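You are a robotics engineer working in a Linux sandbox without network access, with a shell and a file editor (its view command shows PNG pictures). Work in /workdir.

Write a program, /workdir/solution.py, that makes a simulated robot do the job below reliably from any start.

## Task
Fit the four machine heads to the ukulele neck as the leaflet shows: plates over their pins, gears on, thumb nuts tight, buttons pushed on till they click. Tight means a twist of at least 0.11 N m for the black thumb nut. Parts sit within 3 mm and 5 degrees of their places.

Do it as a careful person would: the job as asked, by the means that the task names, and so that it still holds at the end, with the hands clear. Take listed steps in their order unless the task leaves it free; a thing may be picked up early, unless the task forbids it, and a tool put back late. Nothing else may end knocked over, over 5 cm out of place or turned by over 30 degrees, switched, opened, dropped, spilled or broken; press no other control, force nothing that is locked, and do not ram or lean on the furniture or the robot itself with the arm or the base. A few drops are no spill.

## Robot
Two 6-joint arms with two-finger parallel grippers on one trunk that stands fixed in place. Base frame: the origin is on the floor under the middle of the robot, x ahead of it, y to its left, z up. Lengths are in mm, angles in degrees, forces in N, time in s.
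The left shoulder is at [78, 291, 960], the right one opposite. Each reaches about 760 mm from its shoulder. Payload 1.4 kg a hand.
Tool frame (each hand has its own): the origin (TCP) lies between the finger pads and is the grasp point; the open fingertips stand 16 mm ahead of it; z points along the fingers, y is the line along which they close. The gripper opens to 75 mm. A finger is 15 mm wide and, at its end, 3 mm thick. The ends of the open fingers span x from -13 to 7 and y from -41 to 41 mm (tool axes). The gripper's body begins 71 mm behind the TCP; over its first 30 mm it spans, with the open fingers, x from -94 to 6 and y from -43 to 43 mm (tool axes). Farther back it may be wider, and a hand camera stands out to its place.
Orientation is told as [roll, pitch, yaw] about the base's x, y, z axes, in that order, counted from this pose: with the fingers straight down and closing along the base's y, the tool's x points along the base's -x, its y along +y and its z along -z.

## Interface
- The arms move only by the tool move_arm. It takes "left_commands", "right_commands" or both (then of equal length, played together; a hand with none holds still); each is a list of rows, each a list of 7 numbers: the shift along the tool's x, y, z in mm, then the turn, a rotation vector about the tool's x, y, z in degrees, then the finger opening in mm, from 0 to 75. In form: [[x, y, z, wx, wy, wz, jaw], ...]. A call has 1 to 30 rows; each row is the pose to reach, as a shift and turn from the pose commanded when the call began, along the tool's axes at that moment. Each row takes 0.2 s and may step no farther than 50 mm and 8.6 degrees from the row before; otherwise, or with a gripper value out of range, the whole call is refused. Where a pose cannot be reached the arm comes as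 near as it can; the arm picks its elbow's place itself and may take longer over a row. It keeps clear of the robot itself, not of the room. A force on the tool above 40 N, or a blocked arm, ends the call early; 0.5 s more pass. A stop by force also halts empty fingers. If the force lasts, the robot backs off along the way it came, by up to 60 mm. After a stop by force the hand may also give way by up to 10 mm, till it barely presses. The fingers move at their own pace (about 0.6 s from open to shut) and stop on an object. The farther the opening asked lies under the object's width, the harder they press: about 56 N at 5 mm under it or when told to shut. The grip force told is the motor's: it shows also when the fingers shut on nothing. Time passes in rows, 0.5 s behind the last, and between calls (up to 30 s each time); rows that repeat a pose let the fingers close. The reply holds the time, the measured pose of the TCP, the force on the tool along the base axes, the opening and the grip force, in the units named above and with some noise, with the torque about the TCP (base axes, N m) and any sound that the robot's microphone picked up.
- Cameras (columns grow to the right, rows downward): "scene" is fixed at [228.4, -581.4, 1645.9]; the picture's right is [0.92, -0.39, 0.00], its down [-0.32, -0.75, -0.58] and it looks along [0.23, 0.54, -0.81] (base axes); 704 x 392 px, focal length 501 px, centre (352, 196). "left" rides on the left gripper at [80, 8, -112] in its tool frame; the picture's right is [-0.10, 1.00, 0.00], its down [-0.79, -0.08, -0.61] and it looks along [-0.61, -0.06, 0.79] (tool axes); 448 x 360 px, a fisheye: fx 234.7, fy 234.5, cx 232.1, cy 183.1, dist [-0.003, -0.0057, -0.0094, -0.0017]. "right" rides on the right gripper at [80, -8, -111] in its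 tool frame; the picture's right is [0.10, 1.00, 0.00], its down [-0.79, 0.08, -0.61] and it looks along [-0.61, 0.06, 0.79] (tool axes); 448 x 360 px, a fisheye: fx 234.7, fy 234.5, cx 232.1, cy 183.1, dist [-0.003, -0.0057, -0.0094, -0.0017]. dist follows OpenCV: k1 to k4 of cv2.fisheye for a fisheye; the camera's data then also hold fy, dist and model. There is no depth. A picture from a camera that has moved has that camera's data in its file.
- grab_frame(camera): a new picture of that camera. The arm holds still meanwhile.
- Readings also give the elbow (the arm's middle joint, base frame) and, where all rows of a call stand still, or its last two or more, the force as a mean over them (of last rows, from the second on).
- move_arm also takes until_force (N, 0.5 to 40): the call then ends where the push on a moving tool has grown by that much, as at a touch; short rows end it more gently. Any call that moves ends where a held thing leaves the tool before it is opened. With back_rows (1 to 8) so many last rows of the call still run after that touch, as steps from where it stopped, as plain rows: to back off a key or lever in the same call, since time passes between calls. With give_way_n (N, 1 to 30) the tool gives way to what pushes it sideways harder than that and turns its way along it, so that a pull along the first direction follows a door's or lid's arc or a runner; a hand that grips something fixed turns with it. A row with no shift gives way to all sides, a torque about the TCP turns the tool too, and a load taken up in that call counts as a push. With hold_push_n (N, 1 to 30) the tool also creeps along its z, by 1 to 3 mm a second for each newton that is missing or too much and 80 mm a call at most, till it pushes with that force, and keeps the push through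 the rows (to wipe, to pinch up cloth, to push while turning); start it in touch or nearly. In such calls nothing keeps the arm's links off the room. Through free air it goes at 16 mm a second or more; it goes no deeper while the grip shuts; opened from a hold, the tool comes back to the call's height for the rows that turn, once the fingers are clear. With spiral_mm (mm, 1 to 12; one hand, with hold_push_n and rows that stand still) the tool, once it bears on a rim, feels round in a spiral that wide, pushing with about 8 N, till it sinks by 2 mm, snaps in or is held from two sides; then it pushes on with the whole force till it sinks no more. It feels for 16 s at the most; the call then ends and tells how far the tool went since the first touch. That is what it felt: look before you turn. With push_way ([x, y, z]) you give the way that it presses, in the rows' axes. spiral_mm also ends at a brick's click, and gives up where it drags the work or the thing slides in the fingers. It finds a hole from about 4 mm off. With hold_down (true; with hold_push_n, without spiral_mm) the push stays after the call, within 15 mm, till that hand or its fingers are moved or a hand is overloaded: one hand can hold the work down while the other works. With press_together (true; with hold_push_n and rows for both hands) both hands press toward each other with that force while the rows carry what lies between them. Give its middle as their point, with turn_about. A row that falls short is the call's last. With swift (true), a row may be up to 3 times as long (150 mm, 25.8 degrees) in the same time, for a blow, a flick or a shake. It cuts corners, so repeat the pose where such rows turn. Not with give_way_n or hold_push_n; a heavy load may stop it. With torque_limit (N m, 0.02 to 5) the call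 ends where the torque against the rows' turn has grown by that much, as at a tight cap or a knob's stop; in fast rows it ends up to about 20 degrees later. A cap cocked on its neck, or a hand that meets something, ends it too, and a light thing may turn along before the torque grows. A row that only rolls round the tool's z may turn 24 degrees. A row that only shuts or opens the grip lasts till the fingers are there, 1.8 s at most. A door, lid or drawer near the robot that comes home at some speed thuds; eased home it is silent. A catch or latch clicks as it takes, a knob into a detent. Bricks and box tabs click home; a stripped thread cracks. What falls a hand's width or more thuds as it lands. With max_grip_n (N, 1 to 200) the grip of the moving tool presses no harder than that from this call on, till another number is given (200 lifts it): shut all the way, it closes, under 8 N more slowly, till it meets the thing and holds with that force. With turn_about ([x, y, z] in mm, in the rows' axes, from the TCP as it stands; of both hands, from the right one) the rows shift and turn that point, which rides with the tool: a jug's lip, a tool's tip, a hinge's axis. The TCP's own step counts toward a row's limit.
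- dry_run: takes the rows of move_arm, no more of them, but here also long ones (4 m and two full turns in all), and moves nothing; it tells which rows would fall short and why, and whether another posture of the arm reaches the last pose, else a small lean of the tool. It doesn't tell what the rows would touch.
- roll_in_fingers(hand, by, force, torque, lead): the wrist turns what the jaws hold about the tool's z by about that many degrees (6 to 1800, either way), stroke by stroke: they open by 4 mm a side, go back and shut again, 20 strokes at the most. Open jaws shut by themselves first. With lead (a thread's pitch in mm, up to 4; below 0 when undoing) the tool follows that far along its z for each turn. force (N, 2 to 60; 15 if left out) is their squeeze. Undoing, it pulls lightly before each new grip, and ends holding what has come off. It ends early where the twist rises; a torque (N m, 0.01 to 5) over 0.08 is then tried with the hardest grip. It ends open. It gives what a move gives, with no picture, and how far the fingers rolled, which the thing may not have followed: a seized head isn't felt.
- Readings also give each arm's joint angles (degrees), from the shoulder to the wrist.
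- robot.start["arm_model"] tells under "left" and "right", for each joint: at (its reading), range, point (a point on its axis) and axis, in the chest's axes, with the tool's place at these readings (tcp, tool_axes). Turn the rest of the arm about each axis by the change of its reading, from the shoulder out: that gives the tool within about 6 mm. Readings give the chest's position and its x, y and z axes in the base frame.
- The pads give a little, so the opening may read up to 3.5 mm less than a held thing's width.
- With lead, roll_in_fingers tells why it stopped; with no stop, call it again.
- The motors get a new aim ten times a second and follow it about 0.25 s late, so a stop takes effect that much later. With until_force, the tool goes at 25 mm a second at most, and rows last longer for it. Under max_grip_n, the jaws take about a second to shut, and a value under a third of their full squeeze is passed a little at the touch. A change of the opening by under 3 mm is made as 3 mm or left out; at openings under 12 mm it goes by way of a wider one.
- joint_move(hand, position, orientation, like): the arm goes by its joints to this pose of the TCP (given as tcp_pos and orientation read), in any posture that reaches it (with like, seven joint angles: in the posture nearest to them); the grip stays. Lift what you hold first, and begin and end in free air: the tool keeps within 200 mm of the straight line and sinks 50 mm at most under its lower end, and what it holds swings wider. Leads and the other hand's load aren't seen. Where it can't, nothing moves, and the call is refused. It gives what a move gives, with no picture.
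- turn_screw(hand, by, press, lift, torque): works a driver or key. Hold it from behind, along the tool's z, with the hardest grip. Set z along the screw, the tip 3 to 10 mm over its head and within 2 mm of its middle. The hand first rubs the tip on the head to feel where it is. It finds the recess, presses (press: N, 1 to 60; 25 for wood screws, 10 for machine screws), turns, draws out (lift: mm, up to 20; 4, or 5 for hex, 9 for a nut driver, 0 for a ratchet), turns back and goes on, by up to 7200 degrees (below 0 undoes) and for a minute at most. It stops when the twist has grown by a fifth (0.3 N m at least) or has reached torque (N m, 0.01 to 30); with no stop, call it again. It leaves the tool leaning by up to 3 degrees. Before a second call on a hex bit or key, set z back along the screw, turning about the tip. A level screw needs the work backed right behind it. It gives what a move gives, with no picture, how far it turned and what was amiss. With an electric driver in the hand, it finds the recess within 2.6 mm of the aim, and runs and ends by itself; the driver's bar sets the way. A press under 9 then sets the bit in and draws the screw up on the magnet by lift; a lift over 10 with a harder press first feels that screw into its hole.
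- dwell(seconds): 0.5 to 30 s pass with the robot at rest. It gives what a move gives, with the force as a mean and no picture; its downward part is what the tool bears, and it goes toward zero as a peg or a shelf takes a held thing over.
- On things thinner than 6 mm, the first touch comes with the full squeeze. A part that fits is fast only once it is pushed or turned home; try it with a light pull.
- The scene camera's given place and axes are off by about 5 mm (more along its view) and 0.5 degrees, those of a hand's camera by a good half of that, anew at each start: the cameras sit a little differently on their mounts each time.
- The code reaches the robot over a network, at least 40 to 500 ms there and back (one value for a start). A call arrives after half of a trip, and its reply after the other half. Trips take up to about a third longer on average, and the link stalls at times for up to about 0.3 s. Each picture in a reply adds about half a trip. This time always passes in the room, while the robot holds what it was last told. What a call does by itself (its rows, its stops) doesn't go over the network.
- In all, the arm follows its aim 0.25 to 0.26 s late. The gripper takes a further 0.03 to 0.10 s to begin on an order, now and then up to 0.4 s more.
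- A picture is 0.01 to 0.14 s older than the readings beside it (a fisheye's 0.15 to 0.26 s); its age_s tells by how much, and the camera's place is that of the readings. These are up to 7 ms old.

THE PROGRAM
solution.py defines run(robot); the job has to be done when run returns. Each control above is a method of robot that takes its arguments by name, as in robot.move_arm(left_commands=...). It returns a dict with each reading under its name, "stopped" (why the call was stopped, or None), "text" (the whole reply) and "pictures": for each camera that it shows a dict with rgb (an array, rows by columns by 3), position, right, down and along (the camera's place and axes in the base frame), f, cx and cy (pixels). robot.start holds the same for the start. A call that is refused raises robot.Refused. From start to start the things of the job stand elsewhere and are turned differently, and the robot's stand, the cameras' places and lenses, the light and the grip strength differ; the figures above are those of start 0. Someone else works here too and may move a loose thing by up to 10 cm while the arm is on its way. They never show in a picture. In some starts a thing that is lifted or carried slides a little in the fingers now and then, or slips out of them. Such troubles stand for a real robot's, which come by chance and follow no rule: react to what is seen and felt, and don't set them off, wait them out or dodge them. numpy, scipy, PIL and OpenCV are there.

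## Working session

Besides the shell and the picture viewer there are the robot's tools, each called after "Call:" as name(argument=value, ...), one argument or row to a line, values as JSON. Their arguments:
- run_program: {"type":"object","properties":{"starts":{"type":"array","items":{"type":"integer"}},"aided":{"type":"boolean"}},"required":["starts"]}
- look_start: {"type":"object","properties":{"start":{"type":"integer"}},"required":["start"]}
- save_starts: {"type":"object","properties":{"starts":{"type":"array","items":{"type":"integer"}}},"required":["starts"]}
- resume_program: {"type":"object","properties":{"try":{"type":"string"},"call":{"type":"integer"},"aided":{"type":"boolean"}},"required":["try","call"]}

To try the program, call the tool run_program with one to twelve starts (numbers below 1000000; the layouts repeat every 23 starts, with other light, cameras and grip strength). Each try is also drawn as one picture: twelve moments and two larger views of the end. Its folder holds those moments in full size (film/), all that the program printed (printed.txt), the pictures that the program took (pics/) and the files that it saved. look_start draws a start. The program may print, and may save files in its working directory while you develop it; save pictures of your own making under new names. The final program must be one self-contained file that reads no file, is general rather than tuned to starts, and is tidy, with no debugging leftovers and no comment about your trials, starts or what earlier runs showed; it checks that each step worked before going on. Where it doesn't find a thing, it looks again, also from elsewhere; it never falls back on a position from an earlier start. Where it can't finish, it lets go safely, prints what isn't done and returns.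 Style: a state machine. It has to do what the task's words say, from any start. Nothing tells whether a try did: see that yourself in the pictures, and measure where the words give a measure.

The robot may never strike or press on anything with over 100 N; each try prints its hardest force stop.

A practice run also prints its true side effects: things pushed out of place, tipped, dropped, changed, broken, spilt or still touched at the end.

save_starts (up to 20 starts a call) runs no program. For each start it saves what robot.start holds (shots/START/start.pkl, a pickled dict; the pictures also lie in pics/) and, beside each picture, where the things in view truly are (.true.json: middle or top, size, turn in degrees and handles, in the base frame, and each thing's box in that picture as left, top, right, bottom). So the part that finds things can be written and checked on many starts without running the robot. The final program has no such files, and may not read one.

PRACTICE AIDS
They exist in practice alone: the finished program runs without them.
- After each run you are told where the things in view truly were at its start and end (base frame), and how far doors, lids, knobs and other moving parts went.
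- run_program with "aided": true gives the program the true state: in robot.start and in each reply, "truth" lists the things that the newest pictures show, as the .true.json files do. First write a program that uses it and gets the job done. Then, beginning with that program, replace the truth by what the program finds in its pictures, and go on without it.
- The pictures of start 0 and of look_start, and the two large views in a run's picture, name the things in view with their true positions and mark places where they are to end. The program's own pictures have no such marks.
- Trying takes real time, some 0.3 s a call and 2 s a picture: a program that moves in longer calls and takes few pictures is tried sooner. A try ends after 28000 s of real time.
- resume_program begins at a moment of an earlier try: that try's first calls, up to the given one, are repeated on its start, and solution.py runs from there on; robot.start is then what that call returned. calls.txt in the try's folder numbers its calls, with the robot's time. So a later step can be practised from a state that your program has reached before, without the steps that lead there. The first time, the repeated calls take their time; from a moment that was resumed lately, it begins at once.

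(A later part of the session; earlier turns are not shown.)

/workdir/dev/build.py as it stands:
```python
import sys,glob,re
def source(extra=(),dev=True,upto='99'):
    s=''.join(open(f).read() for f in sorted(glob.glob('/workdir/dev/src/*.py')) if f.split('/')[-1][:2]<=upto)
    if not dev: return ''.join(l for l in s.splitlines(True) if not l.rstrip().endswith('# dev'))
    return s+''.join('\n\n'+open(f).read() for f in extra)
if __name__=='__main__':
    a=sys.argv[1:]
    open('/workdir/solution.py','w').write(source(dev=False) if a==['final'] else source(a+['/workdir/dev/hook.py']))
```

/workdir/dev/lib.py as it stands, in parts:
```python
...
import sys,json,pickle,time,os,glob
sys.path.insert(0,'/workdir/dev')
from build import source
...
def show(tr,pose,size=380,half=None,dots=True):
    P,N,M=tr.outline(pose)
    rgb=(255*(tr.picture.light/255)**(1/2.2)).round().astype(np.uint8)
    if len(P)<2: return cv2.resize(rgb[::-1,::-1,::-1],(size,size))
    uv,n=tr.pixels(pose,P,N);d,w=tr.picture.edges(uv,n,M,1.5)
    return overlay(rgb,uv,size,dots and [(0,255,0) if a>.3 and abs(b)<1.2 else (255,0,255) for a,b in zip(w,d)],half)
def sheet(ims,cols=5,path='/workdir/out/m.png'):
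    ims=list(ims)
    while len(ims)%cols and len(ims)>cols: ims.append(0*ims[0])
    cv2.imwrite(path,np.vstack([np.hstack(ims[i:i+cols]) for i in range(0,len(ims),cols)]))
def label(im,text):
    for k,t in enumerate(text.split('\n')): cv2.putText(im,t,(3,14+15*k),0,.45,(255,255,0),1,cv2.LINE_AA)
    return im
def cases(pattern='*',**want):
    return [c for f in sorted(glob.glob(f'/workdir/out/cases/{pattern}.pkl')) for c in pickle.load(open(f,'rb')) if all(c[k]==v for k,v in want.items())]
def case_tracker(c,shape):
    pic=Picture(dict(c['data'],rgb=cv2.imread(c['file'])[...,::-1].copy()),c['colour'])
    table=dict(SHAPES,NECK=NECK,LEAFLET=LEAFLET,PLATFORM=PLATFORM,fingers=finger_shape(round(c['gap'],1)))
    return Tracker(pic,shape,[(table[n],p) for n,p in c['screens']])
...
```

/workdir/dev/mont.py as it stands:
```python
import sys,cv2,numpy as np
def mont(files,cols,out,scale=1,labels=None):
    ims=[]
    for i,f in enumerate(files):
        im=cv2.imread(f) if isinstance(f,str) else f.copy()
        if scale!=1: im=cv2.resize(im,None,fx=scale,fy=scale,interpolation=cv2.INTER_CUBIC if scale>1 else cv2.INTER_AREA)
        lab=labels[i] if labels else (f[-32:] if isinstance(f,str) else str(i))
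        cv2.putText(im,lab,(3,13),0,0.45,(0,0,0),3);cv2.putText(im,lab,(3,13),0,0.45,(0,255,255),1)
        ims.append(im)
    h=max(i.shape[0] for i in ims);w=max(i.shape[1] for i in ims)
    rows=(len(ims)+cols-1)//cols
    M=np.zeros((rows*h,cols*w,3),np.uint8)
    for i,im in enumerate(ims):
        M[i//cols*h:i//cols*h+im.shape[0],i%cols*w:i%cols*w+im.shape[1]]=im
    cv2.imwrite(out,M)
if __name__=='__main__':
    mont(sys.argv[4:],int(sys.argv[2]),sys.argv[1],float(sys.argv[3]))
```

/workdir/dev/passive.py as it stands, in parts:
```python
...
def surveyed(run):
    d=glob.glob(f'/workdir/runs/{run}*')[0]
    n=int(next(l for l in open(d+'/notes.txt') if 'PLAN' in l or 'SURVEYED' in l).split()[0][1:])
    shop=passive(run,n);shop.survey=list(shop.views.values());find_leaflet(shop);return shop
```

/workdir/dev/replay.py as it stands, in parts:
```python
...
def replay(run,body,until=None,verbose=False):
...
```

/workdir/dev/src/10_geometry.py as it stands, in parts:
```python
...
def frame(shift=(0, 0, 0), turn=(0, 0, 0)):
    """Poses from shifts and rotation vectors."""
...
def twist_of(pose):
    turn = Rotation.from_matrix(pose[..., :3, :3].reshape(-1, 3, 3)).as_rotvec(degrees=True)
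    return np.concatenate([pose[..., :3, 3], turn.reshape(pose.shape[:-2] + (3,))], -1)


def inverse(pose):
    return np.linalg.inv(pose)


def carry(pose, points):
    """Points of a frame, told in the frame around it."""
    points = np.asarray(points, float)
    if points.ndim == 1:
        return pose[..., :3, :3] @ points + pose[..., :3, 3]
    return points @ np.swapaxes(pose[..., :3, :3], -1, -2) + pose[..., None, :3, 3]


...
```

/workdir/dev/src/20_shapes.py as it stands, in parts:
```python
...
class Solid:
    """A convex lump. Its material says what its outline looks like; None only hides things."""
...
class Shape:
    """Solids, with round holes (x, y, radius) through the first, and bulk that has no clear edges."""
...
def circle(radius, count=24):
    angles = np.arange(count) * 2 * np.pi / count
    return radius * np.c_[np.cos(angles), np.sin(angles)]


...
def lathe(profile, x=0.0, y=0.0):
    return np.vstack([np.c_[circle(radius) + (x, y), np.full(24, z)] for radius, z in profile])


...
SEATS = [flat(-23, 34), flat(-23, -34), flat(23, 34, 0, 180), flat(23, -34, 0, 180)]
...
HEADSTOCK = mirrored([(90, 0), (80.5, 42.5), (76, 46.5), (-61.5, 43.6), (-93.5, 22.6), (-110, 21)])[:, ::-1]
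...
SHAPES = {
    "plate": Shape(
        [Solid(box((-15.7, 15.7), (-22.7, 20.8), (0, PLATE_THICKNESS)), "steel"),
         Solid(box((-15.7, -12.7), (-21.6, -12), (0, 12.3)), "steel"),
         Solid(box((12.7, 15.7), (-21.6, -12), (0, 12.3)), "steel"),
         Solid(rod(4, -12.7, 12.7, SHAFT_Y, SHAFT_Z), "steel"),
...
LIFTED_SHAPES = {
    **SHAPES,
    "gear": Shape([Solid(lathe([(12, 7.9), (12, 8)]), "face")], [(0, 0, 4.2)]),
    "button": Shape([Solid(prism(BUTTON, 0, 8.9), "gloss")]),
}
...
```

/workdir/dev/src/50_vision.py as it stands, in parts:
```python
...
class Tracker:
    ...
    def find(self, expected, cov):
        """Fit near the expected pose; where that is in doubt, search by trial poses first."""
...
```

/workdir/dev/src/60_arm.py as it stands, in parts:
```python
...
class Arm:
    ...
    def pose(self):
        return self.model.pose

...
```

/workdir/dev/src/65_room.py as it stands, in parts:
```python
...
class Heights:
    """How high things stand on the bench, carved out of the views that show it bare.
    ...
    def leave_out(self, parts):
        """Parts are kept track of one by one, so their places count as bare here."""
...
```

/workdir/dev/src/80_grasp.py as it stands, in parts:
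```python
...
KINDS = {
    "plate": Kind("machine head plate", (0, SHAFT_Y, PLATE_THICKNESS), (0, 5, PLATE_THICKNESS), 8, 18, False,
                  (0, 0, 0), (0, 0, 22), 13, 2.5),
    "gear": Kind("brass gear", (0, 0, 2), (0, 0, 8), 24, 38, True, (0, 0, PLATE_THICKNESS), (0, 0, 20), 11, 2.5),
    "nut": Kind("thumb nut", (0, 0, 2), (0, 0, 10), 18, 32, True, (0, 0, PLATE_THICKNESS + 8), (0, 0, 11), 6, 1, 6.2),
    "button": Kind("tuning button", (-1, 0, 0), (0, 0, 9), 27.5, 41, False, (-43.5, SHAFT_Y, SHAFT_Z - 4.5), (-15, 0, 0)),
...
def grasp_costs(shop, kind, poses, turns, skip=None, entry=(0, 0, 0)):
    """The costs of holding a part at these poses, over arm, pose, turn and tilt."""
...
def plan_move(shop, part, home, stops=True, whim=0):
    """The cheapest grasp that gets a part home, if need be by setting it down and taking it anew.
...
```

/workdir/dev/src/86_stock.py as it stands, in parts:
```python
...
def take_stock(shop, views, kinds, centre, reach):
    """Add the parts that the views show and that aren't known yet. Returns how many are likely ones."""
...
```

```bash
cd /workdir && cat out/t2.txt | cut -c1-200; cat dev/pics.py dev/passive.py dev/replay.py dev/v.py
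```

```text
0 47
1 49
2 76
3 84
4 40
5 46
6 43
7 41
8 44
9 43
10 43
11 44
12 42
13 42
15 43
16 42
17 44
18 40
19 45
20 45
21 44
22 42
LAYOUT 0 neck [540.  17. 785.] 1
   clear plate [454  -1] 11 button [465  74] 9
   plate [412 -91] l20:7 | [ 390 -167] r20:7 | [ 458 -233] r10via:17 l20:7 | [387 -19] r15via:19 l30:9
   gear [422 146] l15:5 | [312  37] r20:6 | [667 248] l30:9
   nut [600 203] l20:6 | [564 142] l20:8 | [507 121] l40:11 | [711 434] FAIL
   button [470 194] l10:5 | [371  42] r10:5 | [365 121] l10via:18 l35:9 | [458 103] l25via:23 r45:12
LAYOUT 1 neck [562. -38. 783.] 1
   clear button [504  12] 13 button [488 -52] 15
   plate [ 438 -198] r25:8 | [ 429 -133] r15:6 | [ 457 -278] r10via:19 l35:10 | [ 373 -278] r0via:19 r30:9
   gear [383 175] l25:7 | [443   7] r20:6 | [585  95] l35:9 | [575 230] l45:12
   nut [489  92] l25:7 | [355 -74] r20:6 | [490 139] l35:9 | [440 -70] r25:8
   button [ 369 -141] r15:6 | [376  75] r10:5 | [454  61] l10via:22 l45:12 | [ 488 -152] r45:11
LAYOUT 2 neck [ 438. -109.  791.] -3
   clear gear [499 -34] 12 nut [ 509 -139] 11
   plate [ 294 -339] r5:5 | [ 283 -424] r0:6 | [ 262 -252] r-10via:16 r10:5 | [ 351 -186] r25via:18 r10:5
   gear [243  98] r10:5 | [398   2] r10:5 | [406  78] r10:5 | [486  14] r15:6
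   nut [324  46] r10:5 | [ 509 -189] r5:6 | [596  71] l30:8 | [ 349 -123] r-25:12
   button [339 101] r10:5 | [344 -75] l45:16 | [302 -53] slide(inf) l10via:14 r15:6 | [ 243 -137] slide(inf) r0via:14 r10:5
LAYOUT 3 neck [485.   4. 792.] -1
   clear
   plate [ 363 -145] r15:6 | [ 370 -228] r10:5 | [ 406 -312] r35via:19 l15:6 | [394 -46] l-20via:21 r20:7
   gear [384 207] l10:5 | [551 205] l15:6 | [391 127] l15:6 | [617 235] l25:7
   nut [501 188] l10:5 | [322 212] l15:6 | [376  36] l20:8 | [ 440 -138] l45:15
   button [268 -70] l10:5 | [277 101] r-5:10 | [292 160] slide(inf) slide(inf) slide(inf) slide(inf) slide(inf) LOOP | [267  15] slide(inf) slide(inf) slide(inf) slide(inf) slide(inf) LOOP
LAYOUT 4 neck [445.   9. 785.] 0
   clear
   plate [328 -76] l10:6 | [ 287 -219] r0:6 | [ 376 -154] r25via:17 l10:5 | [ 377 -305] r45via:21 l10:6
   gear [472 193] l10:5 | [329  90] r10:5 | [514 117] l10:5 | [349  -1] r-20:10
   nut [233 154] l10:5 | [578 227] l15:5 | [671 285] l45:10 | [203 246] l-30:30
   button [277  76] l10:5 | [379 129] l10:5 | [ 246 -109] r-20via:19 l15:6 | [226  76] r-25via:23 r25:7
LAYOUT 5 neck [540. -41. 782.] 0
   clear nut [609 -59] 20
   plate [ 406 -199] r20:7 | [ 356 -350] r10:6 | [ 397 -131] r15via:18 l30:9 | [ 464 -277] r35via:22 r25:8
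   gear [435  83] r20:7 | [316 -79] r15:5 | [ 341 -221] r30:8 | [534 184] l40:10
   nut [462 132] l20:7 | [ 609 -189] r20:7 | [600 138] l30:8 | [551 244] slide(inf) l40:10
   button [334   8] r10:5 | [402 -55] r15:6 | [404 130] l10via:20 l45:11 | [437  16] l30via:23 r40:10
LAYOUT 6 neck [440. -87. 793.] 0
   clear
   plate [ 325 -176] r10:5 | [ 312 -255] r10:5 | [ 330 -431] r15via:14 r10:5 | [ 352 -322] r10via:14 r10:5
   gear [439  40] r10:5 | [359 -57] r5:6 | [570 107] l20:7 | [222 -92] r-10:8
   nut [383 103] l10:5 | [372   0] r5:5 | [220  -5] r-15:9 | [211  88] r-30:12
   button [307   6] r5:5 | [272  59] r-10:9 | [ 325 -107] l-5via:19 r20:6 | [ 234 -143] r-25via:23 r10:5
LAYOUT 7 neck [498.   7. 784.] 0
   clear plate [409 -18] 10 button [437  49] 11
   plate [361  -5] l20:7 | [ 341 -212] r5:6 | [ 423 -207] r40via:20 l15:6 | [ 424 -119] r40via:22 l25:8
   gear [418 139] l10:5 | [ 296 -144] r10:5 | [354 222] l15:6 | [503 210] l25:7
   nut [296 -75] l10:5 | [285 130] r10:5 | [416 194] l15:6 | [392  40] l30:9
   button [364  95] l10:5 | [353 165] l10:5 | [303 -29] slide(inf) slide(inf) slide(inf) slide(inf) slide(inf) LOOP | [412  92] slide(inf) slide(inf) slide(inf) slide(inf) slide(inf) LOOP
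LAYOUT 8 neck [441. -49. 783.] -1
   clear plate [ 365 -428] 12 gear [373 -59] 9
   plate [ 321 -198] r10:5 | [ 304 -393] r5:5 | [ 301 -285] r5via:14 l10:5 | [ 296 -130] r5via:15 r10:5
   gear [319  82] l10:5 | [376  63] r10:5 | [303 -59] r10:5 | [ 386 -207] r40:10
   nut [331 141] l10:5 | [329  34] r10:5 | [222  31] r-10:9 | [649 144] l35:9
   button [267  75] r-10:9 | [269 137] l-10via:17 r10:5 | [ 359 -119] slide(inf) slide(inf) slide(inf) slide(inf) slide(inf) LOOP | [256 -70] slide(inf) r10via:20 r25:11
LAYOUT 9 neck [537. -57. 784.] -2
   clear plate [467 -51] 13
   plate [ 429 -162] r15:6 | [ 345 -263] r10:5 | [ 432 -400] r15via:19 r30:9 | [397 -51] l15via:17 r20:7
   gear [321 179] r20:6 | [519  55] l35:10 | [571  52] l45:13 | [747 177] slide(inf) l40:11
   nut [ 365 -188] r20:6 | [456  14] r5:6 | [594 104] l30:8 | [ 600 -161] r20:8
   button [ 344 -123] r10:5 | [390  18] r10:5 | [427  66] l10via:20 r45:11 | [429 136] l10via:18 r35:9
LAYOUT 10 neck [503.  11. 783.] 0
   clear nut [463 -85] 13
   plate [ 426 -157] r20:8 | [ 343 -181] r5:9 | [ 394 -349] r35via:19 l15:6 | [388 -75] r5via:21 r25:8
   gear [384 231] l10:5 | [286 127] r10:5 | [418 102] l20:6 | [410  -7] r-25:13
   nut [407 157] l10:5 | [ 419 -110] r10:5 | [311 212] l15:6 | [585 202] l25:8
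   button [458 199] l10:5 | [323 -67] r10:5 | [326   8] r45:13 | [348 146] l10via:18 r35:10
LAYOUT 11 neck [544.  10. 784.] 0
   clear
   plate [400 -75] l20:7 | [ 393 -159] r15:7 | [ 367 -240] r5via:17 l25:8 | [ 476 -168] r45via:25 l35:10
   gear [435 142] l15:6 | [507 120] l35:9 | [453  38] l35:11 | [673 289] l35:11
   nut [516 208] l15:6 | [477 187] l25:7 | [566 199] l25:7 | [478 -78] r45:11
   button [402 221] l10:5 | [367  17] r10:5 | [355 103] r10via:19 l40:10 | [410  76] l20via:22 r45:12
LAYOUT 12 neck [483. -40. 784.] 0
   clear plate [402 -32] 12 nut [539 -72] 20 button [422  27] 14
   plate [ 336 -275] r10:5 | [352  55] r10:5 | [ 341 -209] r5via:15 l20:7 | [ 420 -370] r45via:21 r10:6
   gear [ 260 -133] r10:5 | [527 152] l20:7 | [448  76] l25:8 | [665 144] l35:10
   nut [263  74] r10:5 | [515  90] l20:7 | [ 557 -139] r20:7 | [621 138] l30:8
   button [326 -45] l10:5 | [395  75] r10:5 | [290 130] l-5via:19 l30:8 | [362  -8] l25via:19 r25:7
LAYOUT 13 neck [448.   9. 788.] 0
   clear nut [510 -50] 11 button [370  24] 9
   plate [ 284 -132] l5:6 | [ 368 -231] r15:7 | [368 -75] r15via:16 l10:5 | [ 378 -316] r40via:20 r10:5
   gear [501 153] l10:5 | [566 260] l10:5 | [365  85] l15:7 | [224 -11] r10:8
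   nut [525 205] l10:5 | [327 217] l10:5 | [395 157] l10:5 | [518 -79] r10:6
   button [322  11] r20:8 | [289 107] r-5:7 | [251 189] l-15via:19 l15:6 | [240  91] l-25via:22 r25:7
LAYOUT 14 neck [ 425. -347.  790.] -46
   clear
   plate [ 295 -339] r10:7 | [ 170 -435] FAIL | [ 103 -536] slide(inf) r5via:14 r10:5 | [ 214 -359] slide(inf) r10via:14 r10:5
   gear [ 520 -137] r10:5 | [ 348 -118] r10:5 | [ 394 -277] r-10:9 | [ 191 -295] slide(inf) r10:5
   nut [ 496 -219] r10:5 | [451 -76] r10:5 | [ 565 -215] r10:5 | [476  14] r15:5
   button [ 421 -125] r10:5 | [ 418 -202] r10:5 | [ 361 -229] slide(inf) slide(inf) slide(inf) slide(inf) slide(inf) LOOP | [ 275 -258] slide(inf) slide(inf) slide(inf) slide(inf) slide(inf) LOOP
LAYOUT 15 neck [538. -56. 786.] -2
   clear gear [583  37] 14
   plate [ 426 -296] r15:6 | [ 429 -197] r10:5 | [ 352 -233] r5via:18 l30:9 | [ 436 -128] r10via:19 r25:8
   gear [484  74] l25:7 | [ 602 -199] r20:7 | [568  97] l30:9 | [608  80] l40:11
   nut [342 165] r20:6 | [438 170] r30:9 | [657 178] l40:12 | [470 -20] r-15:12
   button [352 113] r10:5 | [427  24] r10:5 | [452 122] l10via:20 r45:12 | [422 -33] l25via:21 r35:9
LAYOUT 16 neck [448. -41. 784.] 0
   clear plate [364 -51] 11
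   plate [ 323 -341] r10:5 | [ 326 -130] r10:5 | [ 268 -257] r-5via:16 l10:5 | [334 -51] l-10via:18 r10:5
   gear [317 180] l10:5 | [ 251 -149] r10:5 | [365  30] r10:6 | [668 147] l35:10
   nut [390 144] l10:5 | [323 100] r10:5 | [522 163] l15:5 | [ 388 -234] r35:9
   button [301 -19] r5:7 | [247  82] r-15:15 | [267 141] l25:13 | [278 -73] l5via:19 r20:7
LAYOUT 17 neck [553. -50. 783.] -1
   clear
   plate [ 452 -366] r20:7 | [ 404 -286] r15:6 | [ 396 -213] r10via:18 l35:10 | [ 453 -126] r45via:32 r25:9
   gear [ 369 -133] r20:7 | [330  49] r15:5 | [445 116] r30:8 | [648 151] l40:11
   nut [337 -89] r20:7 | [378 188] r25:8 | [588  89] l35:9 | [484 -26] r-25:13
   button [369 -23] r10:5 | [402  43] r10:5 | [388 131] l45:12 | [429 -10] l20via:22 r40:10
LAYOUT 18 neck [479. 292. 787.] 45
   clear nut [403 278] 10 button [444 217] 10
   plate [455 144] l10:6 | [530 125] l15:7 | [574  65] r45via:19 l10:5 | [628 -45] r40via:20 l10:5
   gear [324 273] l10:5 | [479 413] l10:5 | [532 461] l5:6 | [503 194] l-15:19
   nut [442 436] l10:5 | [342 313] l10:5 | [388 224] l5:5 | [204 281] l-30:22
   button [316 151] l10:5 | [360 126] l10:5 | [257 228] l10via:28 l45:19 | [394 168] slide(inf) slide(inf) slide(inf) slide(inf) slide(inf) LOOP
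LAYOUT 19 neck [442. -93. 787.] 0
   clear gear [ 508 -136] 10
   plate [ 321 -401] r10:5 | [ 315 -259] r10:5 | [ 318 -182] r10via:14 r10:5 | [ 265 -325] r-10via:16 r10:5
   gear [343 -44] r10:5 | [409  86] r10:5 | [ 508 -186] r15:6 | [ 209 -157] r-30:12
   nut [302 106] r10:5 | [338  24] r10:5 | [512  90] l20:6 | [ 367 -117] l-30via:23 r10:5
   button [353  77] r10:5 | [271  22] r-10:9 | [263 -98] l20via:17 r20:6 | [266 -34] l10via:22 r10:5
LAYOUT 20 neck [534. -46. 792.] 0
   clear gear [595  36] 13 button [470 -82] 11
   plate [ 348 -245] r15:6 | [ 380 -338] r10:5 | [ 370 -132] r10via:17 l30:9 | [ 463 -196] r30via:21 r20:8
   gear [381 189] l20:6 | [595  86] l30:8 | [638  86] l35:9 | [744  86] slide(inf) l40:11
   nut [315  61] r15:6 | [ 399 -192] r10:5 | [551  77] l35:9 | [763 132] slide(inf) l45:10
   button [411  11] l15:6 | [473  53] l30:8 | [483 118] l40:11 | [422 -95] l0via:20 r35:9
LAYOUT 21 neck [539. -42. 787.] 0
   clear gear [ 588 -121] 21 nut [ 487 -119] 11
   plate [ 428 -213] r20:7 | [ 413 -354] r10:5 | [ 404 -134] r10via:17 l30:9 | [ 451 -285] r10via:17 r25:8
   gear [ 318 -202] r20:7 | [427  -3] r10:6 | [543  82] l30:8 | [ 606 -189] r20:8
   nut [427  53] r20:6 | [ 461 -134] r5:7 | [641 136] l30:8 | [ 491 -187] r45:11
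   button [380 -19] r10:5 | [ 327 -108] r10:5 | [449 162] l10via:20 l40:11 | [438 -67] l20via:25 r40:10
LAYOUT 22 neck [558. -60. 787.] -2
   clear
   plate [ 468 -329] r20:7 | [ 405 -230] r15:6 | [ 468 -142] r10via:20 r35:10 | [ 481 -236] r30via:22 r25:8
   gear [344  60] r20:7 | [601  96] l35:10 | [456 -75] r40:12 | [608 160] l45:13
   nut [334 167] r20:7 | [ 373 -152] r15:5 | [506  86] r30:8 | [490  39] r25:8
   button [401  -4] r10:5 | [449  73] r20:7 | [497 141] l10via:24 r45:15 | [468 -12] slide(34) l20via:31 r45:20
"python3 dev/pics.py RUN half call ... -> crops round the fingertips"
from lib import *
d=glob.glob(f'/workdir/runs/{sys.argv[1]}*')[0];h=int(sys.argv[2]);start,log=pickle.load(open(d+'/log.pkl','rb'))
files=sorted((f for f in glob.glob(d+'/pics/*.png') if '/000_' not in f),key=lambda f:int(f.split('/')[-1].split('_')[0]))
calls=[n for n,l in enumerate(log,1) if l[0]=='grab_frame'];ims=[]
for a in sys.argv[3:]:
    k=min(range(len(calls)),key=lambda i:abs(calls[i]-int(a)));im=cv2.imread(files[k])[...,::-1]
    ims.append(label(overlay(im,np.array([[232,168.]]),300 if h<150 else 375,False,h),str(calls[k])))
sheet(ims,5 if h<150 else 4)
"rebuild the shop from any log, whatever the program decided"
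from lib import *
import lib,glob
def passive(run,until=None,each=None,nsurvey=None):
    d=glob.glob(f'/workdir/runs/{run}*')[0];start,log=pickle.load(open(d+'/log.pkl','rb'))
    files=iter(sorted((f for f in glob.glob(d+'/pics/*.png') if '/000_' not in f),key=lambda f:int(f.split('/')[-1].split('_')[0])))
    class R:
        def grab_frame(s,camera): return s.next
    r=R();r.start=start;shop=Shop(r);shop.views={};first=[]
    for n,(name,k,rep) in enumerate(log[:until],1):
        if 'refused' in rep: continue
        if name=='move_arm':
            for arm in shop.arms:
                rows=k.get(arm.side+'_commands')
                if rows:
                    ended=rep['stopped'] or any('out of reach' in key for key in rep)
                    arm.reply=rep;arm.aim=read_pose(rep,arm.side) if ended else arm.aim@twisted(np.array(rows[-1][:6]));arm.jaw=rows[-1][6]
                    arm.model.note(rep,arm.aim)
        elif name=='grab_frame':
            arm=shop.arms[SIDES.index(k['camera'])]
            r.next={'pictures':{arm.side:dict(rep['pictures'][arm.side],rgb=cv2.imread(next(files))[...,::-1].copy())}}
            v=shop.views[n]=shop.look(arm);v.arm=arm
            if shop.neck is None:
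                shop.measure_fingers(v);first.append(v)
                if len(first)>=4 and len(first)%2==0:
                    merit,x,y,z,yaw=max(match_neck(first,z) for z in arm.linkage.foot[2]-np.arange(120,241,30))
                    if merit>.4:
                        shop.bench=Thing(shop.belief,"bench",None,None,flat(0,0,z-NECK_HEIGHT),[0,0,25,0,0,0])
                        shop.neck=Thing(shop.belief,"neck",NECK,shop.bench,flat(x,y,NECK_HEIGHT,yaw),[25,25,.2,.05,.05,5])
            if each: each(shop,n,v)
    return shop
def surveyed(run):
    d=glob.glob(f'/workdir/runs/{run}*')[0]
    n=int(next(l for l in open(d+'/notes.txt') if 'PLAN' in l or 'SURVEYED' in l).split()[0][1:])
    shop=passive(run,n);shop.survey=list(shop.views.values());find_leaflet(shop);return shop
from lib import *
import lib,glob
class End(BaseException): pass
class Replay:
    class Refused(Exception): pass
    def __init__(s,run,until=None):
        s.dir=glob.glob(f'/workdir/runs/{run}*')[0];s.start,s.log=pickle.load(open(s.dir+'/log.pkl','rb'));s.n=0;s.until=until or len(s.log)
        s.files=sorted((f for f in glob.glob(s.dir+'/pics/*.png') if '/000_' not in f),key=lambda f:int(f.split('/')[-1].split('_')[0]));s.k=0
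        assert len(s.files)==sum(l[0]=='grab_frame' for l in s.log),len(s.files)
    def __getattr__(s,name):
        def call(**k):
            if s.n>=s.until: raise End('end')
            nm,kw,r=s.log[s.n];s.n+=1
            if nm!=name: raise End(f'call {s.n}: {name} but was {nm}')
            if 'refused' in r: raise s.Refused(r['refused'])
            r=dict(r)
            if r.get('pictures'): r['pictures']={c:dict(p,rgb=cv2.imread(s.files[s.k])[...,::-1].copy()) for c,p in r['pictures'].items()};s.k+=1
            return r
        return call
def replay(run,body,until=None,verbose=False):
    "returns robot, traces; robot.shop is the Shop"
    r=Replay(run,until);T=[]
    def tr(tag,*a): T.append((r.n,tag,*a))
    lib.trace=tr
    lib.note=(lambda *a:print(r.n,*a)) if verbose else (lambda *a:None)
    init=Shop.__init__
    def keep(s,rob): r.shop=s;init(s,rob)
    Shop.__init__=keep
    try: body(r)
    except End as e: print('replay:',e,r.n)
    except Trouble as e: print('trouble',e,r.n)
    finally: Shop.__init__=init
    return r,T
def script(path):
    exec(open(path).read(),lib.__dict__);return lib.run
"python3 dev/v.py RUN SCRIPT call[:kind] ... -> overlays of sightings in out/m.png"
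from replay import *
run,scr=sys.argv[1:3];want=[a.split(':') for a in sys.argv[3:]]
body=script(scr) if scr!='-' else lib.run
r,T=replay(run,body,until=max(int(w[0]) for w in want)+1);ims=[]
for w in want:
    for t in T:
        if t[0]==int(w[0]) and t[1]=='sight' and t[2].strip('*')==w[1]:
            im=show(t[3],t[4].pose,400,half=float(w[2]) if len(w)>2 else None);cv2.putText(im,f'{t[0]} {t[2]} {t[4].support:.2f}',(4,16),0,.55,(255,255,0),1);ims.append(im)
while len(ims)%4 and len(ims)>4: ims.append(0*ims[0])
cv2.imwrite('out/m.png',np.vstack([np.hstack(ims[i:i+4]) for i in range(0,len(ims),4)]))
```

```bash
cd /workdir && SOL=027_start2 python3 - <<'EOF'
import sys;sys.path.insert(0,'/workdir/dev')
from replay import *
r,T=replay('027_start2',lib.run,until=280);ims=[]
for t in T:
    if t[0]>=255 and t[1]=='sight' and t[2].strip('*')=='button':
        ims.append(label(show(t[3],t[4].pose,300,half=50),f'{t[0]} {t[2]} {t[4].support:.2f}'))
        if t[0]>=270: ims.append(label(show(t[3],t[4].pose,300,half=50,dots=False),''))
sheet(ims[-15:],5)
EOF
```

```text
replay: end 280
```

View /workdir/out/m.png

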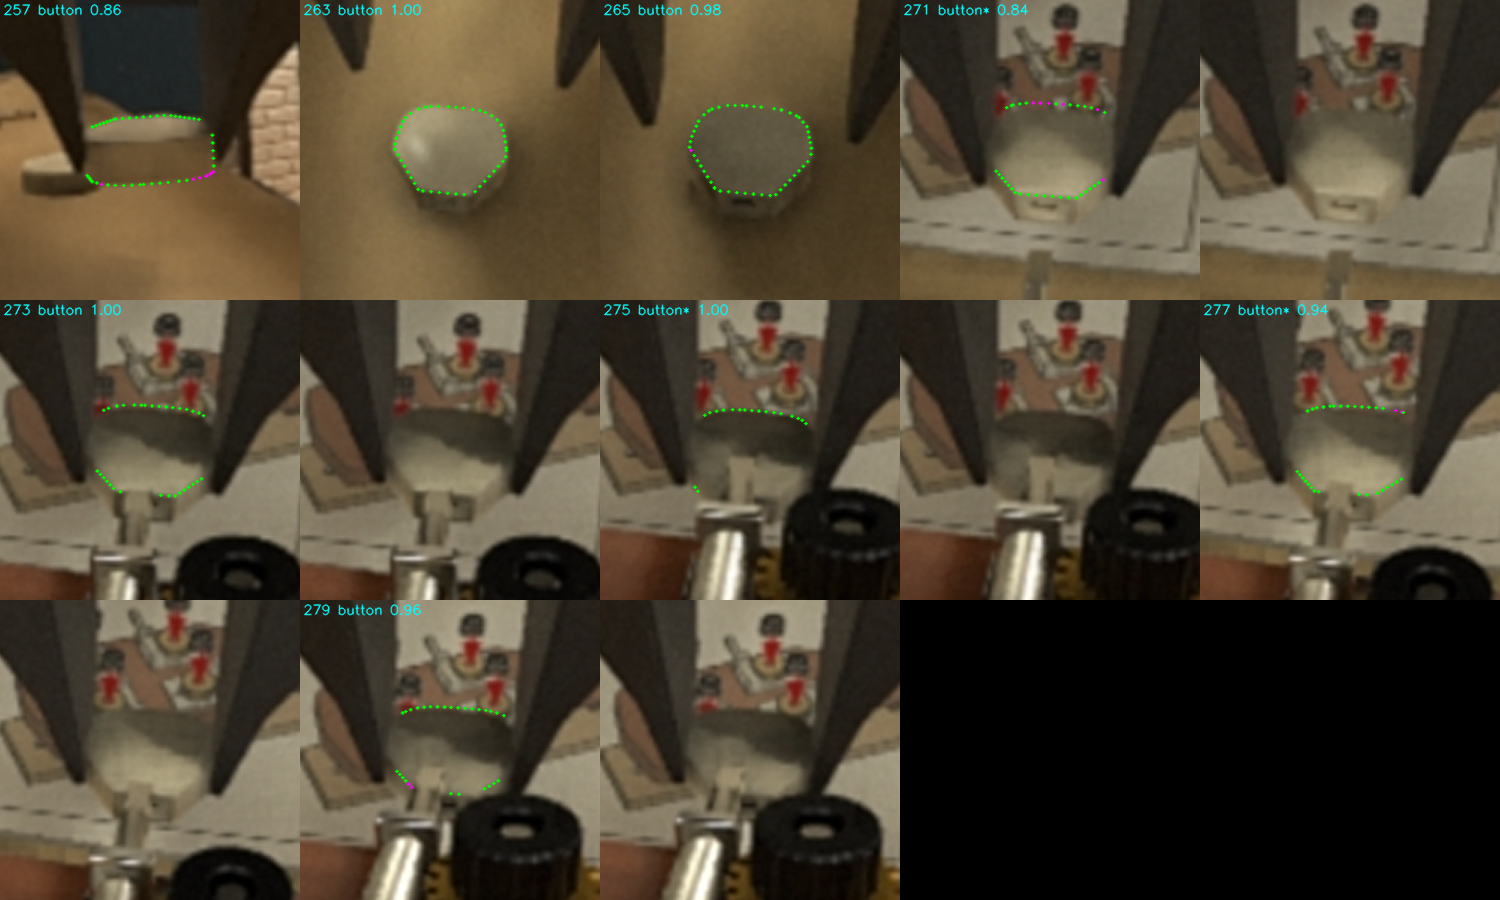

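```bash
cd /workdir && cat dev/cases.py; (for s in 2 6; do SOL=027_start$s python3 dev/cases.py 027_start$s; done > /tmp/c.txt 2>&1 &) ; cat > /tmp/a.py <<'EOF'
import sys;sys.path.insert(0,'/workdir/dev')
from passive import *
for run in ('027_start0','027_start13'):
    shop=surveyed(run);shop.heights=Heights(shop);shop.heights.leave_out([])
    take_stock(shop,shop.survey,KINDS,shop.neck.pose[:3,3],480)
    h=shop.heights;top=sum(l.astype(int) for l in h.layers)
    im=cv2.applyColorMap((top*21).astype(np.uint8),cv2.COLORMAP_JET);im[top==0]=0;im[(top==0)&h.bare]=70
    im=cv2.resize(im[::-1,::-1],None,fx=1.5,fy=1.5,interpolation=cv2.INTER_NEAREST)
    f=lambda p:(int((h.CELLS[1]-(p[1]-h.CORNER[1])/3)*1.5),int((h.CELLS[0]-p[0]/3)*1.5))
    cv2.polylines(im,[np.array([f(p) for p in carry(shop.neck.pose,np.c_[HEADSTOCK,0*HEADSTOCK[:,0]])])],True,(255,255,255))
    for p in shop.parts: cv2.circle(im,f(p.middle),4,(255,0,255),1)
    cv2.imwrite(f'/tmp/{run}.png',im)
sheet([cv2.imread(f'/tmp/{r}.png') for r in ('027_start0','027_start13')],2)
EOF
python3 /tmp/a.py; cat /tmp/c.txt
```

```text
"SOL=RUN python3 dev/cases.py  -> out/cases/RUN.pkl with every sighting of the run, replayed with its own program"
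from replay import *
name=os.environ['SOL'];out=[];names={id(NECK):'NECK',id(LEAFLET):'LEAFLET',id(PLATFORM):'PLATFORM',**{id(v):k for k,v in SHAPES.items()}}
r=Replay(name);lib.note=lambda *a:None
look=Shop.look;take=Shop.take_in;cur={}
def mylook(s,arm):
    cur.update(arm=arm,colour=s.bench_colours[arm.side],gap=arm.gap);return look(s,arm)
def mytake(s,tracker,thing,support,count,slack,function):
    e,sl=s.belief.linearise(function);cur.update(expected=e,cov=sl@s.belief.cov@sl.T,slack=slack,thing=thing,shop=s);return take(s,tracker,thing,support,count,slack,function)
def tr(tag,*a):
    if tag!='sight' or cur['thing'] is None: return
    nm,t,g,off,cov,sur,good=a;s=cur['shop'];th=cur['thing'];arm=cur['arm']
    out.append(dict(run=name,call=r.n,kind=th.kind,shifted='*' in nm,good=good,support=g.support,pose=g.pose,expected=cur['expected'],cov=cur['cov'],slack=cur['slack'],
      where='bench' if th.parent is s.bench else 'neck' if th.parent is s.neck else 'hand',file=r.files[r.k-1],data=r.log[r.n-1][2]['pictures'][arm.side],colour=cur['colour'],gap=cur['gap'],
      screens=[(names.get(id(sh),'fingers'),inverse(p)) for sh,p in t.screens],shaft=t.shape is SHAFT))
Shop.look=mylook;Shop.take_in=mytake;lib.trace=tr
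try: lib.run(r)
except End as e: print('replay',e,r.n,len(r.log))
os.makedirs('out/cases',exist_ok=True);pickle.dump(out,open(f'out/cases/{name}.pkl','wb'));print(name,len(out))
push_on: the button's socket does not find the shaft
put_back: the right arm ended early: stopped in row 21 (right hand): the arm was blocked (hand on something outside); the commanded pose is now the measured one
put_back: the right arm ended early: stopped in row 5 (right hand): the held thing left the tool; the commanded pose is now the measured one
All four machine heads are fitted.
027_start2 173
```

View /workdir/out/m.png

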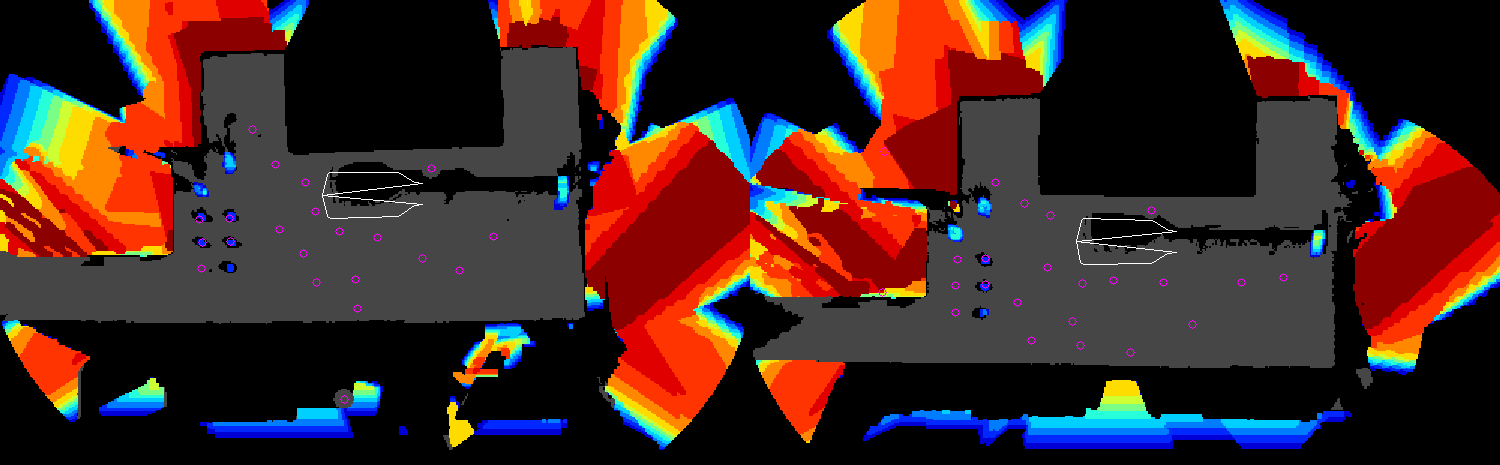

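```bash
cd /workdir && cat > /tmp/a.py <<'EOF'
import sys;sys.path.insert(0,'/workdir/dev')
from passive import *
for run,kind,seat in (('027_start0','plate',1),('027_start13','button',3)):
    shop=surveyed(run);shop.heights=Heights(shop);shop.heights.leave_out([])
    take_stock(shop,shop.survey,KINDS,shop.neck.pose[:3,3],480)
    home=shop.neck.pose@SEATS[seat]@frame(KINDS[kind].home)
    for p in shop.parts:
        if p.kind==kind and p.trust>.6:
            print(run,p.middle,'take',grasp_costs(shop,kind,p.pose[None],np.array([0.,180]),p).min((1,2,3)),'fit',grasp_costs(shop,kind,home[None],np.array([0.,180]),p,KINDS[kind].entry).min((1,2,3)),plan_move(shop,p,home).cost)
    h=shop.heights
    for l,z in zip(h.layers,h.LEVELS):
        c=h.cells[l.ravel()>0];c=c[(np.abs(c[:,1])<200)&(c[:,0]>220)&(c[:,0]<650)];print(z,len(c),c[:1],end='; ')
    print()
    pickle.dump(0,open('/tmp/x','wb'))
EOF
python3 /tmp/a.py; awk '/SURVEYED/{f=1;next} f' runs/027_start0/notes.txt | head -8 | cut -c1-200; grep -n -B12 -A12 "PLAN button" runs/027_start13/notes.txt | grep -v "see neck" | cut -c1-150 | head -40
```

```text
027_start0 [455.1   -4.58 741.89] take [inf inf] fit [4.51 3.44] inf
027_start0 [412.21 -94.16 741.89] take [3.61 2.3 ] fit [4.51 3.44] 6.576783112873411
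027_start0 [ 456.64 -236.57  741.89] take [ inf 2.86] fit [4.51 3.44] 6.576783112873411
027_start0 [ 388.2  -168.65  741.89] take [4.8 2.3] fit [4.51 3.44] 6.576783112873411
4.0 19 [[ 222. -198.]]; 12.0 15 [[ 222. -198.]]; 22.0 10 [[ 222. -198.]]; 33.0 6 [[ 222. -198.]]; 44.0 2 [[ 222. -198.]]; 54.0 1 [[ 222. -198.]]; 64.0 1 [[ 222. -198.]]; 74.0 0 []; 95.0 0 []; 130.0 0 []; 180.0 0 []; 240.0 0 []; 
027_start13 [368.59  22.15 737.26] take [inf inf] fit [3.97 3.55] inf
027_start13 [287.78 105.61 737.26] take [3.24 3.34] fit [3.97 3.55] 17.55292878722838
027_start13 [249.37 187.17 737.26] take [4.92  inf] fit [3.97 3.55] 20.067652820830055
027_start13 [238.38  88.97 737.26] take [6.84 7.28] fit [3.97 3.55] 17.04791890627885
4.0 0 []; 12.0 0 []; 22.0 0 []; 33.0 0 []; 44.0 0 []; 54.0 0 []; 64.0 0 []; 74.0 0 []; 95.0 0 []; 130.0 0 []; 180.0 0 []; 240.0 0 []; 
[55 t=173] STATE choose
[55 t=173] STATE approach
[55 t=173] PLAN plate 1 [455.22  -4.59 741.75] left 0.0 -30.0 True inf [517.67 -19.8  785.39] 1.01
[55 t=173] TROUBLE no hand can take the machine head plate
[55 t=173] STATE recover
[55 t=173] STATE choose
[55 t=173] STATE approach
[55 t=173] PLAN plate 1 [455.22  -4.59 741.75] left 0.0 -30.0 True inf [517.67 -19.8  785.39] 1.01
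261-[241 t=848] straddle [2.1  0.15 0.36]
262-[243 t=851] TIGHTEN [-0.2   0.05  0.05] 16.6 0.14 None
263-[244 t=852] TIGHTEN [0.12 0.   0.16] 16.6 1.52 None
264-[245 t=853] TIGHTEN [0.08 0.21 0.23] 16.6 1.5 None
265-[246 t=854] TIGHTEN [0.   0.06 0.18] 16.6 2.04 None
266-[247 t=855] TIGHTEN [ 0.11 -0.08  0.28] 16.6 2.25 None
267-[248 t=856] TIGHTEN [ 0.17 -0.15  0.34] 16.6 2.3 None
269-[251 t=861]   see plate ok sup 0.84 n 112 sur 5.7 [-2.35 -1.6   0.34 -0.04  0.18  0.75]
270-[251 t=861] PLATE [-1.49 -0.75  0.   -0.   -0.    0.55]
271-[251 t=861] STATE choose
272-[251 t=861] STATE approach
273:[251 t=861] PLAN button 3 [368.46  22.02 742.09] left 0.0 -30.0 True inf [514.    -9.25 789.32] -179.99
274-[251 t=861] TROUBLE no hand can take the tuning button
275-[251 t=861] STATE recover
276-[253 t=867] STATE choose
277-[253 t=867] STATE approach
278:[253 t=867] PLAN button 3 [368.46  22.02 742.09] left 0.0 -30.0 True inf [514.    -9.25 789.32] -179.99
279-[253 t=867] TROUBLE no hand can take the tuning button
280-[253 t=867] STATE recover
281-[254 t=869] TROUBLE the right arm does not reach there
282-[254 t=869] STATE recover
283-[255 t=870] TROUBLE the right arm does not reach there
284-[255 t=870] STATE recover
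285-[256 t=872] TROUBLE the right arm does not reach there
286-[256 t=872] STATE report
```

```bash
cd /workdir && SOL=027_start13 python3 dev/cases.py | tail -1; ls out/cases; cat > /tmp/a.py <<'EOF'
import sys;sys.path.insert(0,'/workdir/dev')
from lib import *
C=cases(kind='gear',where='bench');ims=[]
G={'cyl':SHAPES['gear'],'face':LIFTED_SHAPES['gear'],'topb':Shape([Solid(lathe([(12,7.9),(12,8)]),'brass')],[(0,0,4.2)])}
for c in C:
    wide=c['cov']+np.diag(np.square(c['slack']));out=[]
    for n,s in G.items():
        t=case_tracker(c,s);g=t.find(c['expected'],wide);out.append((t,g))
    print(c['run'],c['call'],*[f"{g.support:.2f}/{g.snugness:.2f} {twist_of(inverse(out[1][1].pose)@g.pose)[:2].round(1)}" for t,g in out])
    if min(g.support for t,g in out[:2])<.6: ims+=[label(show(t,g.pose,240,half=32),f"{c['run'][4:]} {c['call']}\n{g.support:.2f}") for t,g in out[:2]]
sheet(ims[:24],6)
EOF
python3 /tmp/a.py
```

```text
027_start13 88
021_start0.pkl
021_start14.pkl
021_start16.pkl
021_start5.pkl
027_start13.pkl
027_start2.pkl
027_start6.pkl
021_start0 124 0.90/0.73 [-0.2 -0.4] 0.93/0.70 [0. 0.] 0.86/0.66 [-0.  0.]
021_start0 126 0.87/0.58 [-0.4 -0.1] 0.97/0.63 [0. 0.] 0.94/0.63 [-0. -0.]
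021_start0 142 0.96/0.67 [-0.8  0.2] 0.87/0.65 [ 0. -0.] 0.65/0.45 [-0.4  0.2]
021_start0 144 0.79/0.63 [-1.7  0.2] 0.94/0.70 [0. 0.] 0.74/0.60 [-0.8  0.1]
021_start16 164 0.96/0.69 [-0.  -0.1] 0.98/0.62 [0. 0.] 0.79/0.52 [0.1 0. ]
021_start16 166 0.91/0.62 [-0.5 -0.8] 0.89/0.62 [-0. -0.] 0.77/0.52 [-0.1 -0.5]
021_start16 209 0.92/0.65 [-0.   0.3] 0.98/0.66 [-0.  0.] 0.84/0.61 [-0.   0.1]
021_start16 211 0.91/0.63 [-0.3  0.4] 0.97/0.60 [-0.  0.] 0.71/0.48 [0.1 0.1]
021_start16 226 0.85/0.52 [ 1.2 -0.1] 0.97/0.57 [-0.  0.] 0.76/0.44 [ 0.2 -0. ]
021_start16 228 0.91/0.62 [ 0.6 -0.2] 0.94/0.58 [-0.  0.] 0.80/0.57 [ 0.2 -0. ]
021_start16 246 0.67/0.44 [ 0.6 -0.2] 0.81/0.52 [-0.  0.] 0.76/0.50 [0.2 0. ]
021_start16 248 0.89/0.70 [ 0.6 -0.4] 0.95/0.60 [-0.  0.] 0.83/0.53 [ 0.4 -0.1]
021_start16 289 0.75/0.44 [ 0.3 -0.4] 0.97/0.56 [0. 0.] 0.90/0.58 [0.2 0. ]
021_start16 291 0.89/0.59 [ 0.4 -0.5] 0.90/0.56 [-0.  0.] 0.86/0.53 [ 0.  -0.1]
021_start16 310 0.73/0.40 [0.8 0. ] 0.83/0.47 [0. 0.] 0.66/0.42 [ 0.2 -0.1]
021_start16 312 0.85/0.58 [ 0.4 -0.4] 0.89/0.57 [-0. -0.] 0.76/0.51 [ 0.1 -0.1]
021_start16 352 0.85/0.49 [-0.6 -1.1] 0.88/0.58 [0. 0.] 0.78/0.56 [ 0.  -0.1]
021_start16 354 0.91/0.61 [-0.8 -0.2] 0.90/0.59 [0. 0.] 0.81/0.54 [-0.3 -0.1]
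021_start16 394 0.85/0.53 [1.3 0.1] 0.86/0.50 [0. 0.] 0.72/0.45 [ 0.2 -0.1]
021_start16 396 0.85/0.59 [ 0.4 -0.3] 0.94/0.59 [ 0. -0.] 0.80/0.53 [ 0.3 -0.2]
021_start16 410 0.77/0.39 [-0.6 -0.4] 0.97/0.59 [0. 0.] 0.86/0.56 [-0.  -0.1]
021_start16 412 0.79/0.59 [-0.5 -0.3] 0.90/0.61 [-0. -0.] 0.83/0.56 [-0.2 -0.2]
021_start16 426 0.19/0.15 [2.9 3.9] 0.17/0.16 [-0. -0.] 0.16/0.14 [-0.  -0.1]
021_start16 433 0.77/0.47 [ 0.6 -0.4] 0.97/0.59 [ 0. -0.] 0.86/0.57 [ 0.1 -0. ]
021_start16 435 0.89/0.59 [ 0.3 -0.5] 0.94/0.64 [0. 0.] 0.91/0.63 [ 0.1 -0.1]
021_start16 451 0.88/0.65 [0.1 0. ] 0.88/0.56 [-0.  0.] 0.50/0.28 [-0.   0.4]
021_start16 453 0.85/0.54 [ 0.3 -0.2] 0.90/0.50 [ 0. -0.] 0.63/0.30 [0.2 0.2]
021_start16 467 0.88/0.46 [-1.2  0.2] 0.95/0.57 [ 0. -0.] 0.71/0.45 [-0.3  0. ]
021_start16 469 0.81/0.55 [-0.4 -0.5] 0.94/0.56 [0. 0.] 0.73/0.51 [-0.3 -0. ]
021_start16 483 0.88/0.59 [-0.4  0. ] 0.95/0.54 [0. 0.] 0.84/0.49 [0.2 0. ]
021_start16 485 0.75/0.42 [-0.8  1.3] 0.94/0.56 [0. 0.] 0.79/0.50 [-0.5  0.3]
021_start16 499 0.88/0.63 [-0.4  0.3] 0.90/0.63 [0. 0.] 0.74/0.58 [-0.3  0.2]
021_start16 501 0.79/0.46 [-0.6  0.4] 0.84/0.51 [-0.  0.] 0.68/0.45 [-0.1  0.2]
021_start16 515 0.83/0.45 [-0.7  0.5] 0.91/0.55 [0. 0.] 0.68/0.39 [-0.1  0.2]
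021_start16 517 0.85/0.46 [-1.1 -0.3] 0.90/0.52 [0. 0.] 0.70/0.38 [-0.4 -0.2]
021_start5 111 0.92/0.61 [0.  0.3] 0.92/0.62 [-0.  0.] 0.64/0.42 [0.2 0.2]
021_start5 113 0.91/0.66 [-0.2 -0.1] 0.94/0.62 [-0. -0.] 0.82/0.58 [-0.5 -0.4]
021_start5 129 0.76/0.52 [-1.1  0.2] 0.83/0.51 [0. 0.] 0.69/0.39 [-1.5  0.1]
021_start5 131 0.78/0.53 [-0.9 -0.3] 0.92/0.69 [0. 0.] 0.70/0.54 [ 0.  -0.1]
027_start13 120 0.00/0.00 [-0.2  0. ] 0.00/0.00 [ 0. -0.] 0.00/0.00 [ 0. -0.]
027_start13 127 0.96/0.61 [-0.  -0.4] 0.85/0.48 [0. 0.] 0.76/0.42 [ 0.  -0.1]
027_start13 129 0.73/0.51 [-0.3 -0.6] 0.63/0.33 [0. 0.] 0.42/0.24 [-0.2 -0.4]
027_start2 105 1.00/0.74 [-0.  -0.2] 0.91/0.56 [-0.  0.] 0.76/0.47 [-0.1 -0. ]
027_start2 107 0.91/0.69 [-0.2 -0.8] 0.86/0.56 [0. 0.] 0.74/0.51 [-0.3 -0.8]
027_start6 98 0.78/0.43 [-2.3 -0.3] 0.98/0.71 [-0. -0.] 0.69/0.47 [-0.3 -0. ]
027_start6 100 0.81/0.49 [-2.9 -0.2] 0.98/0.74 [ 0. -0.] 0.73/0.59 [-0.9 -0.1]
```

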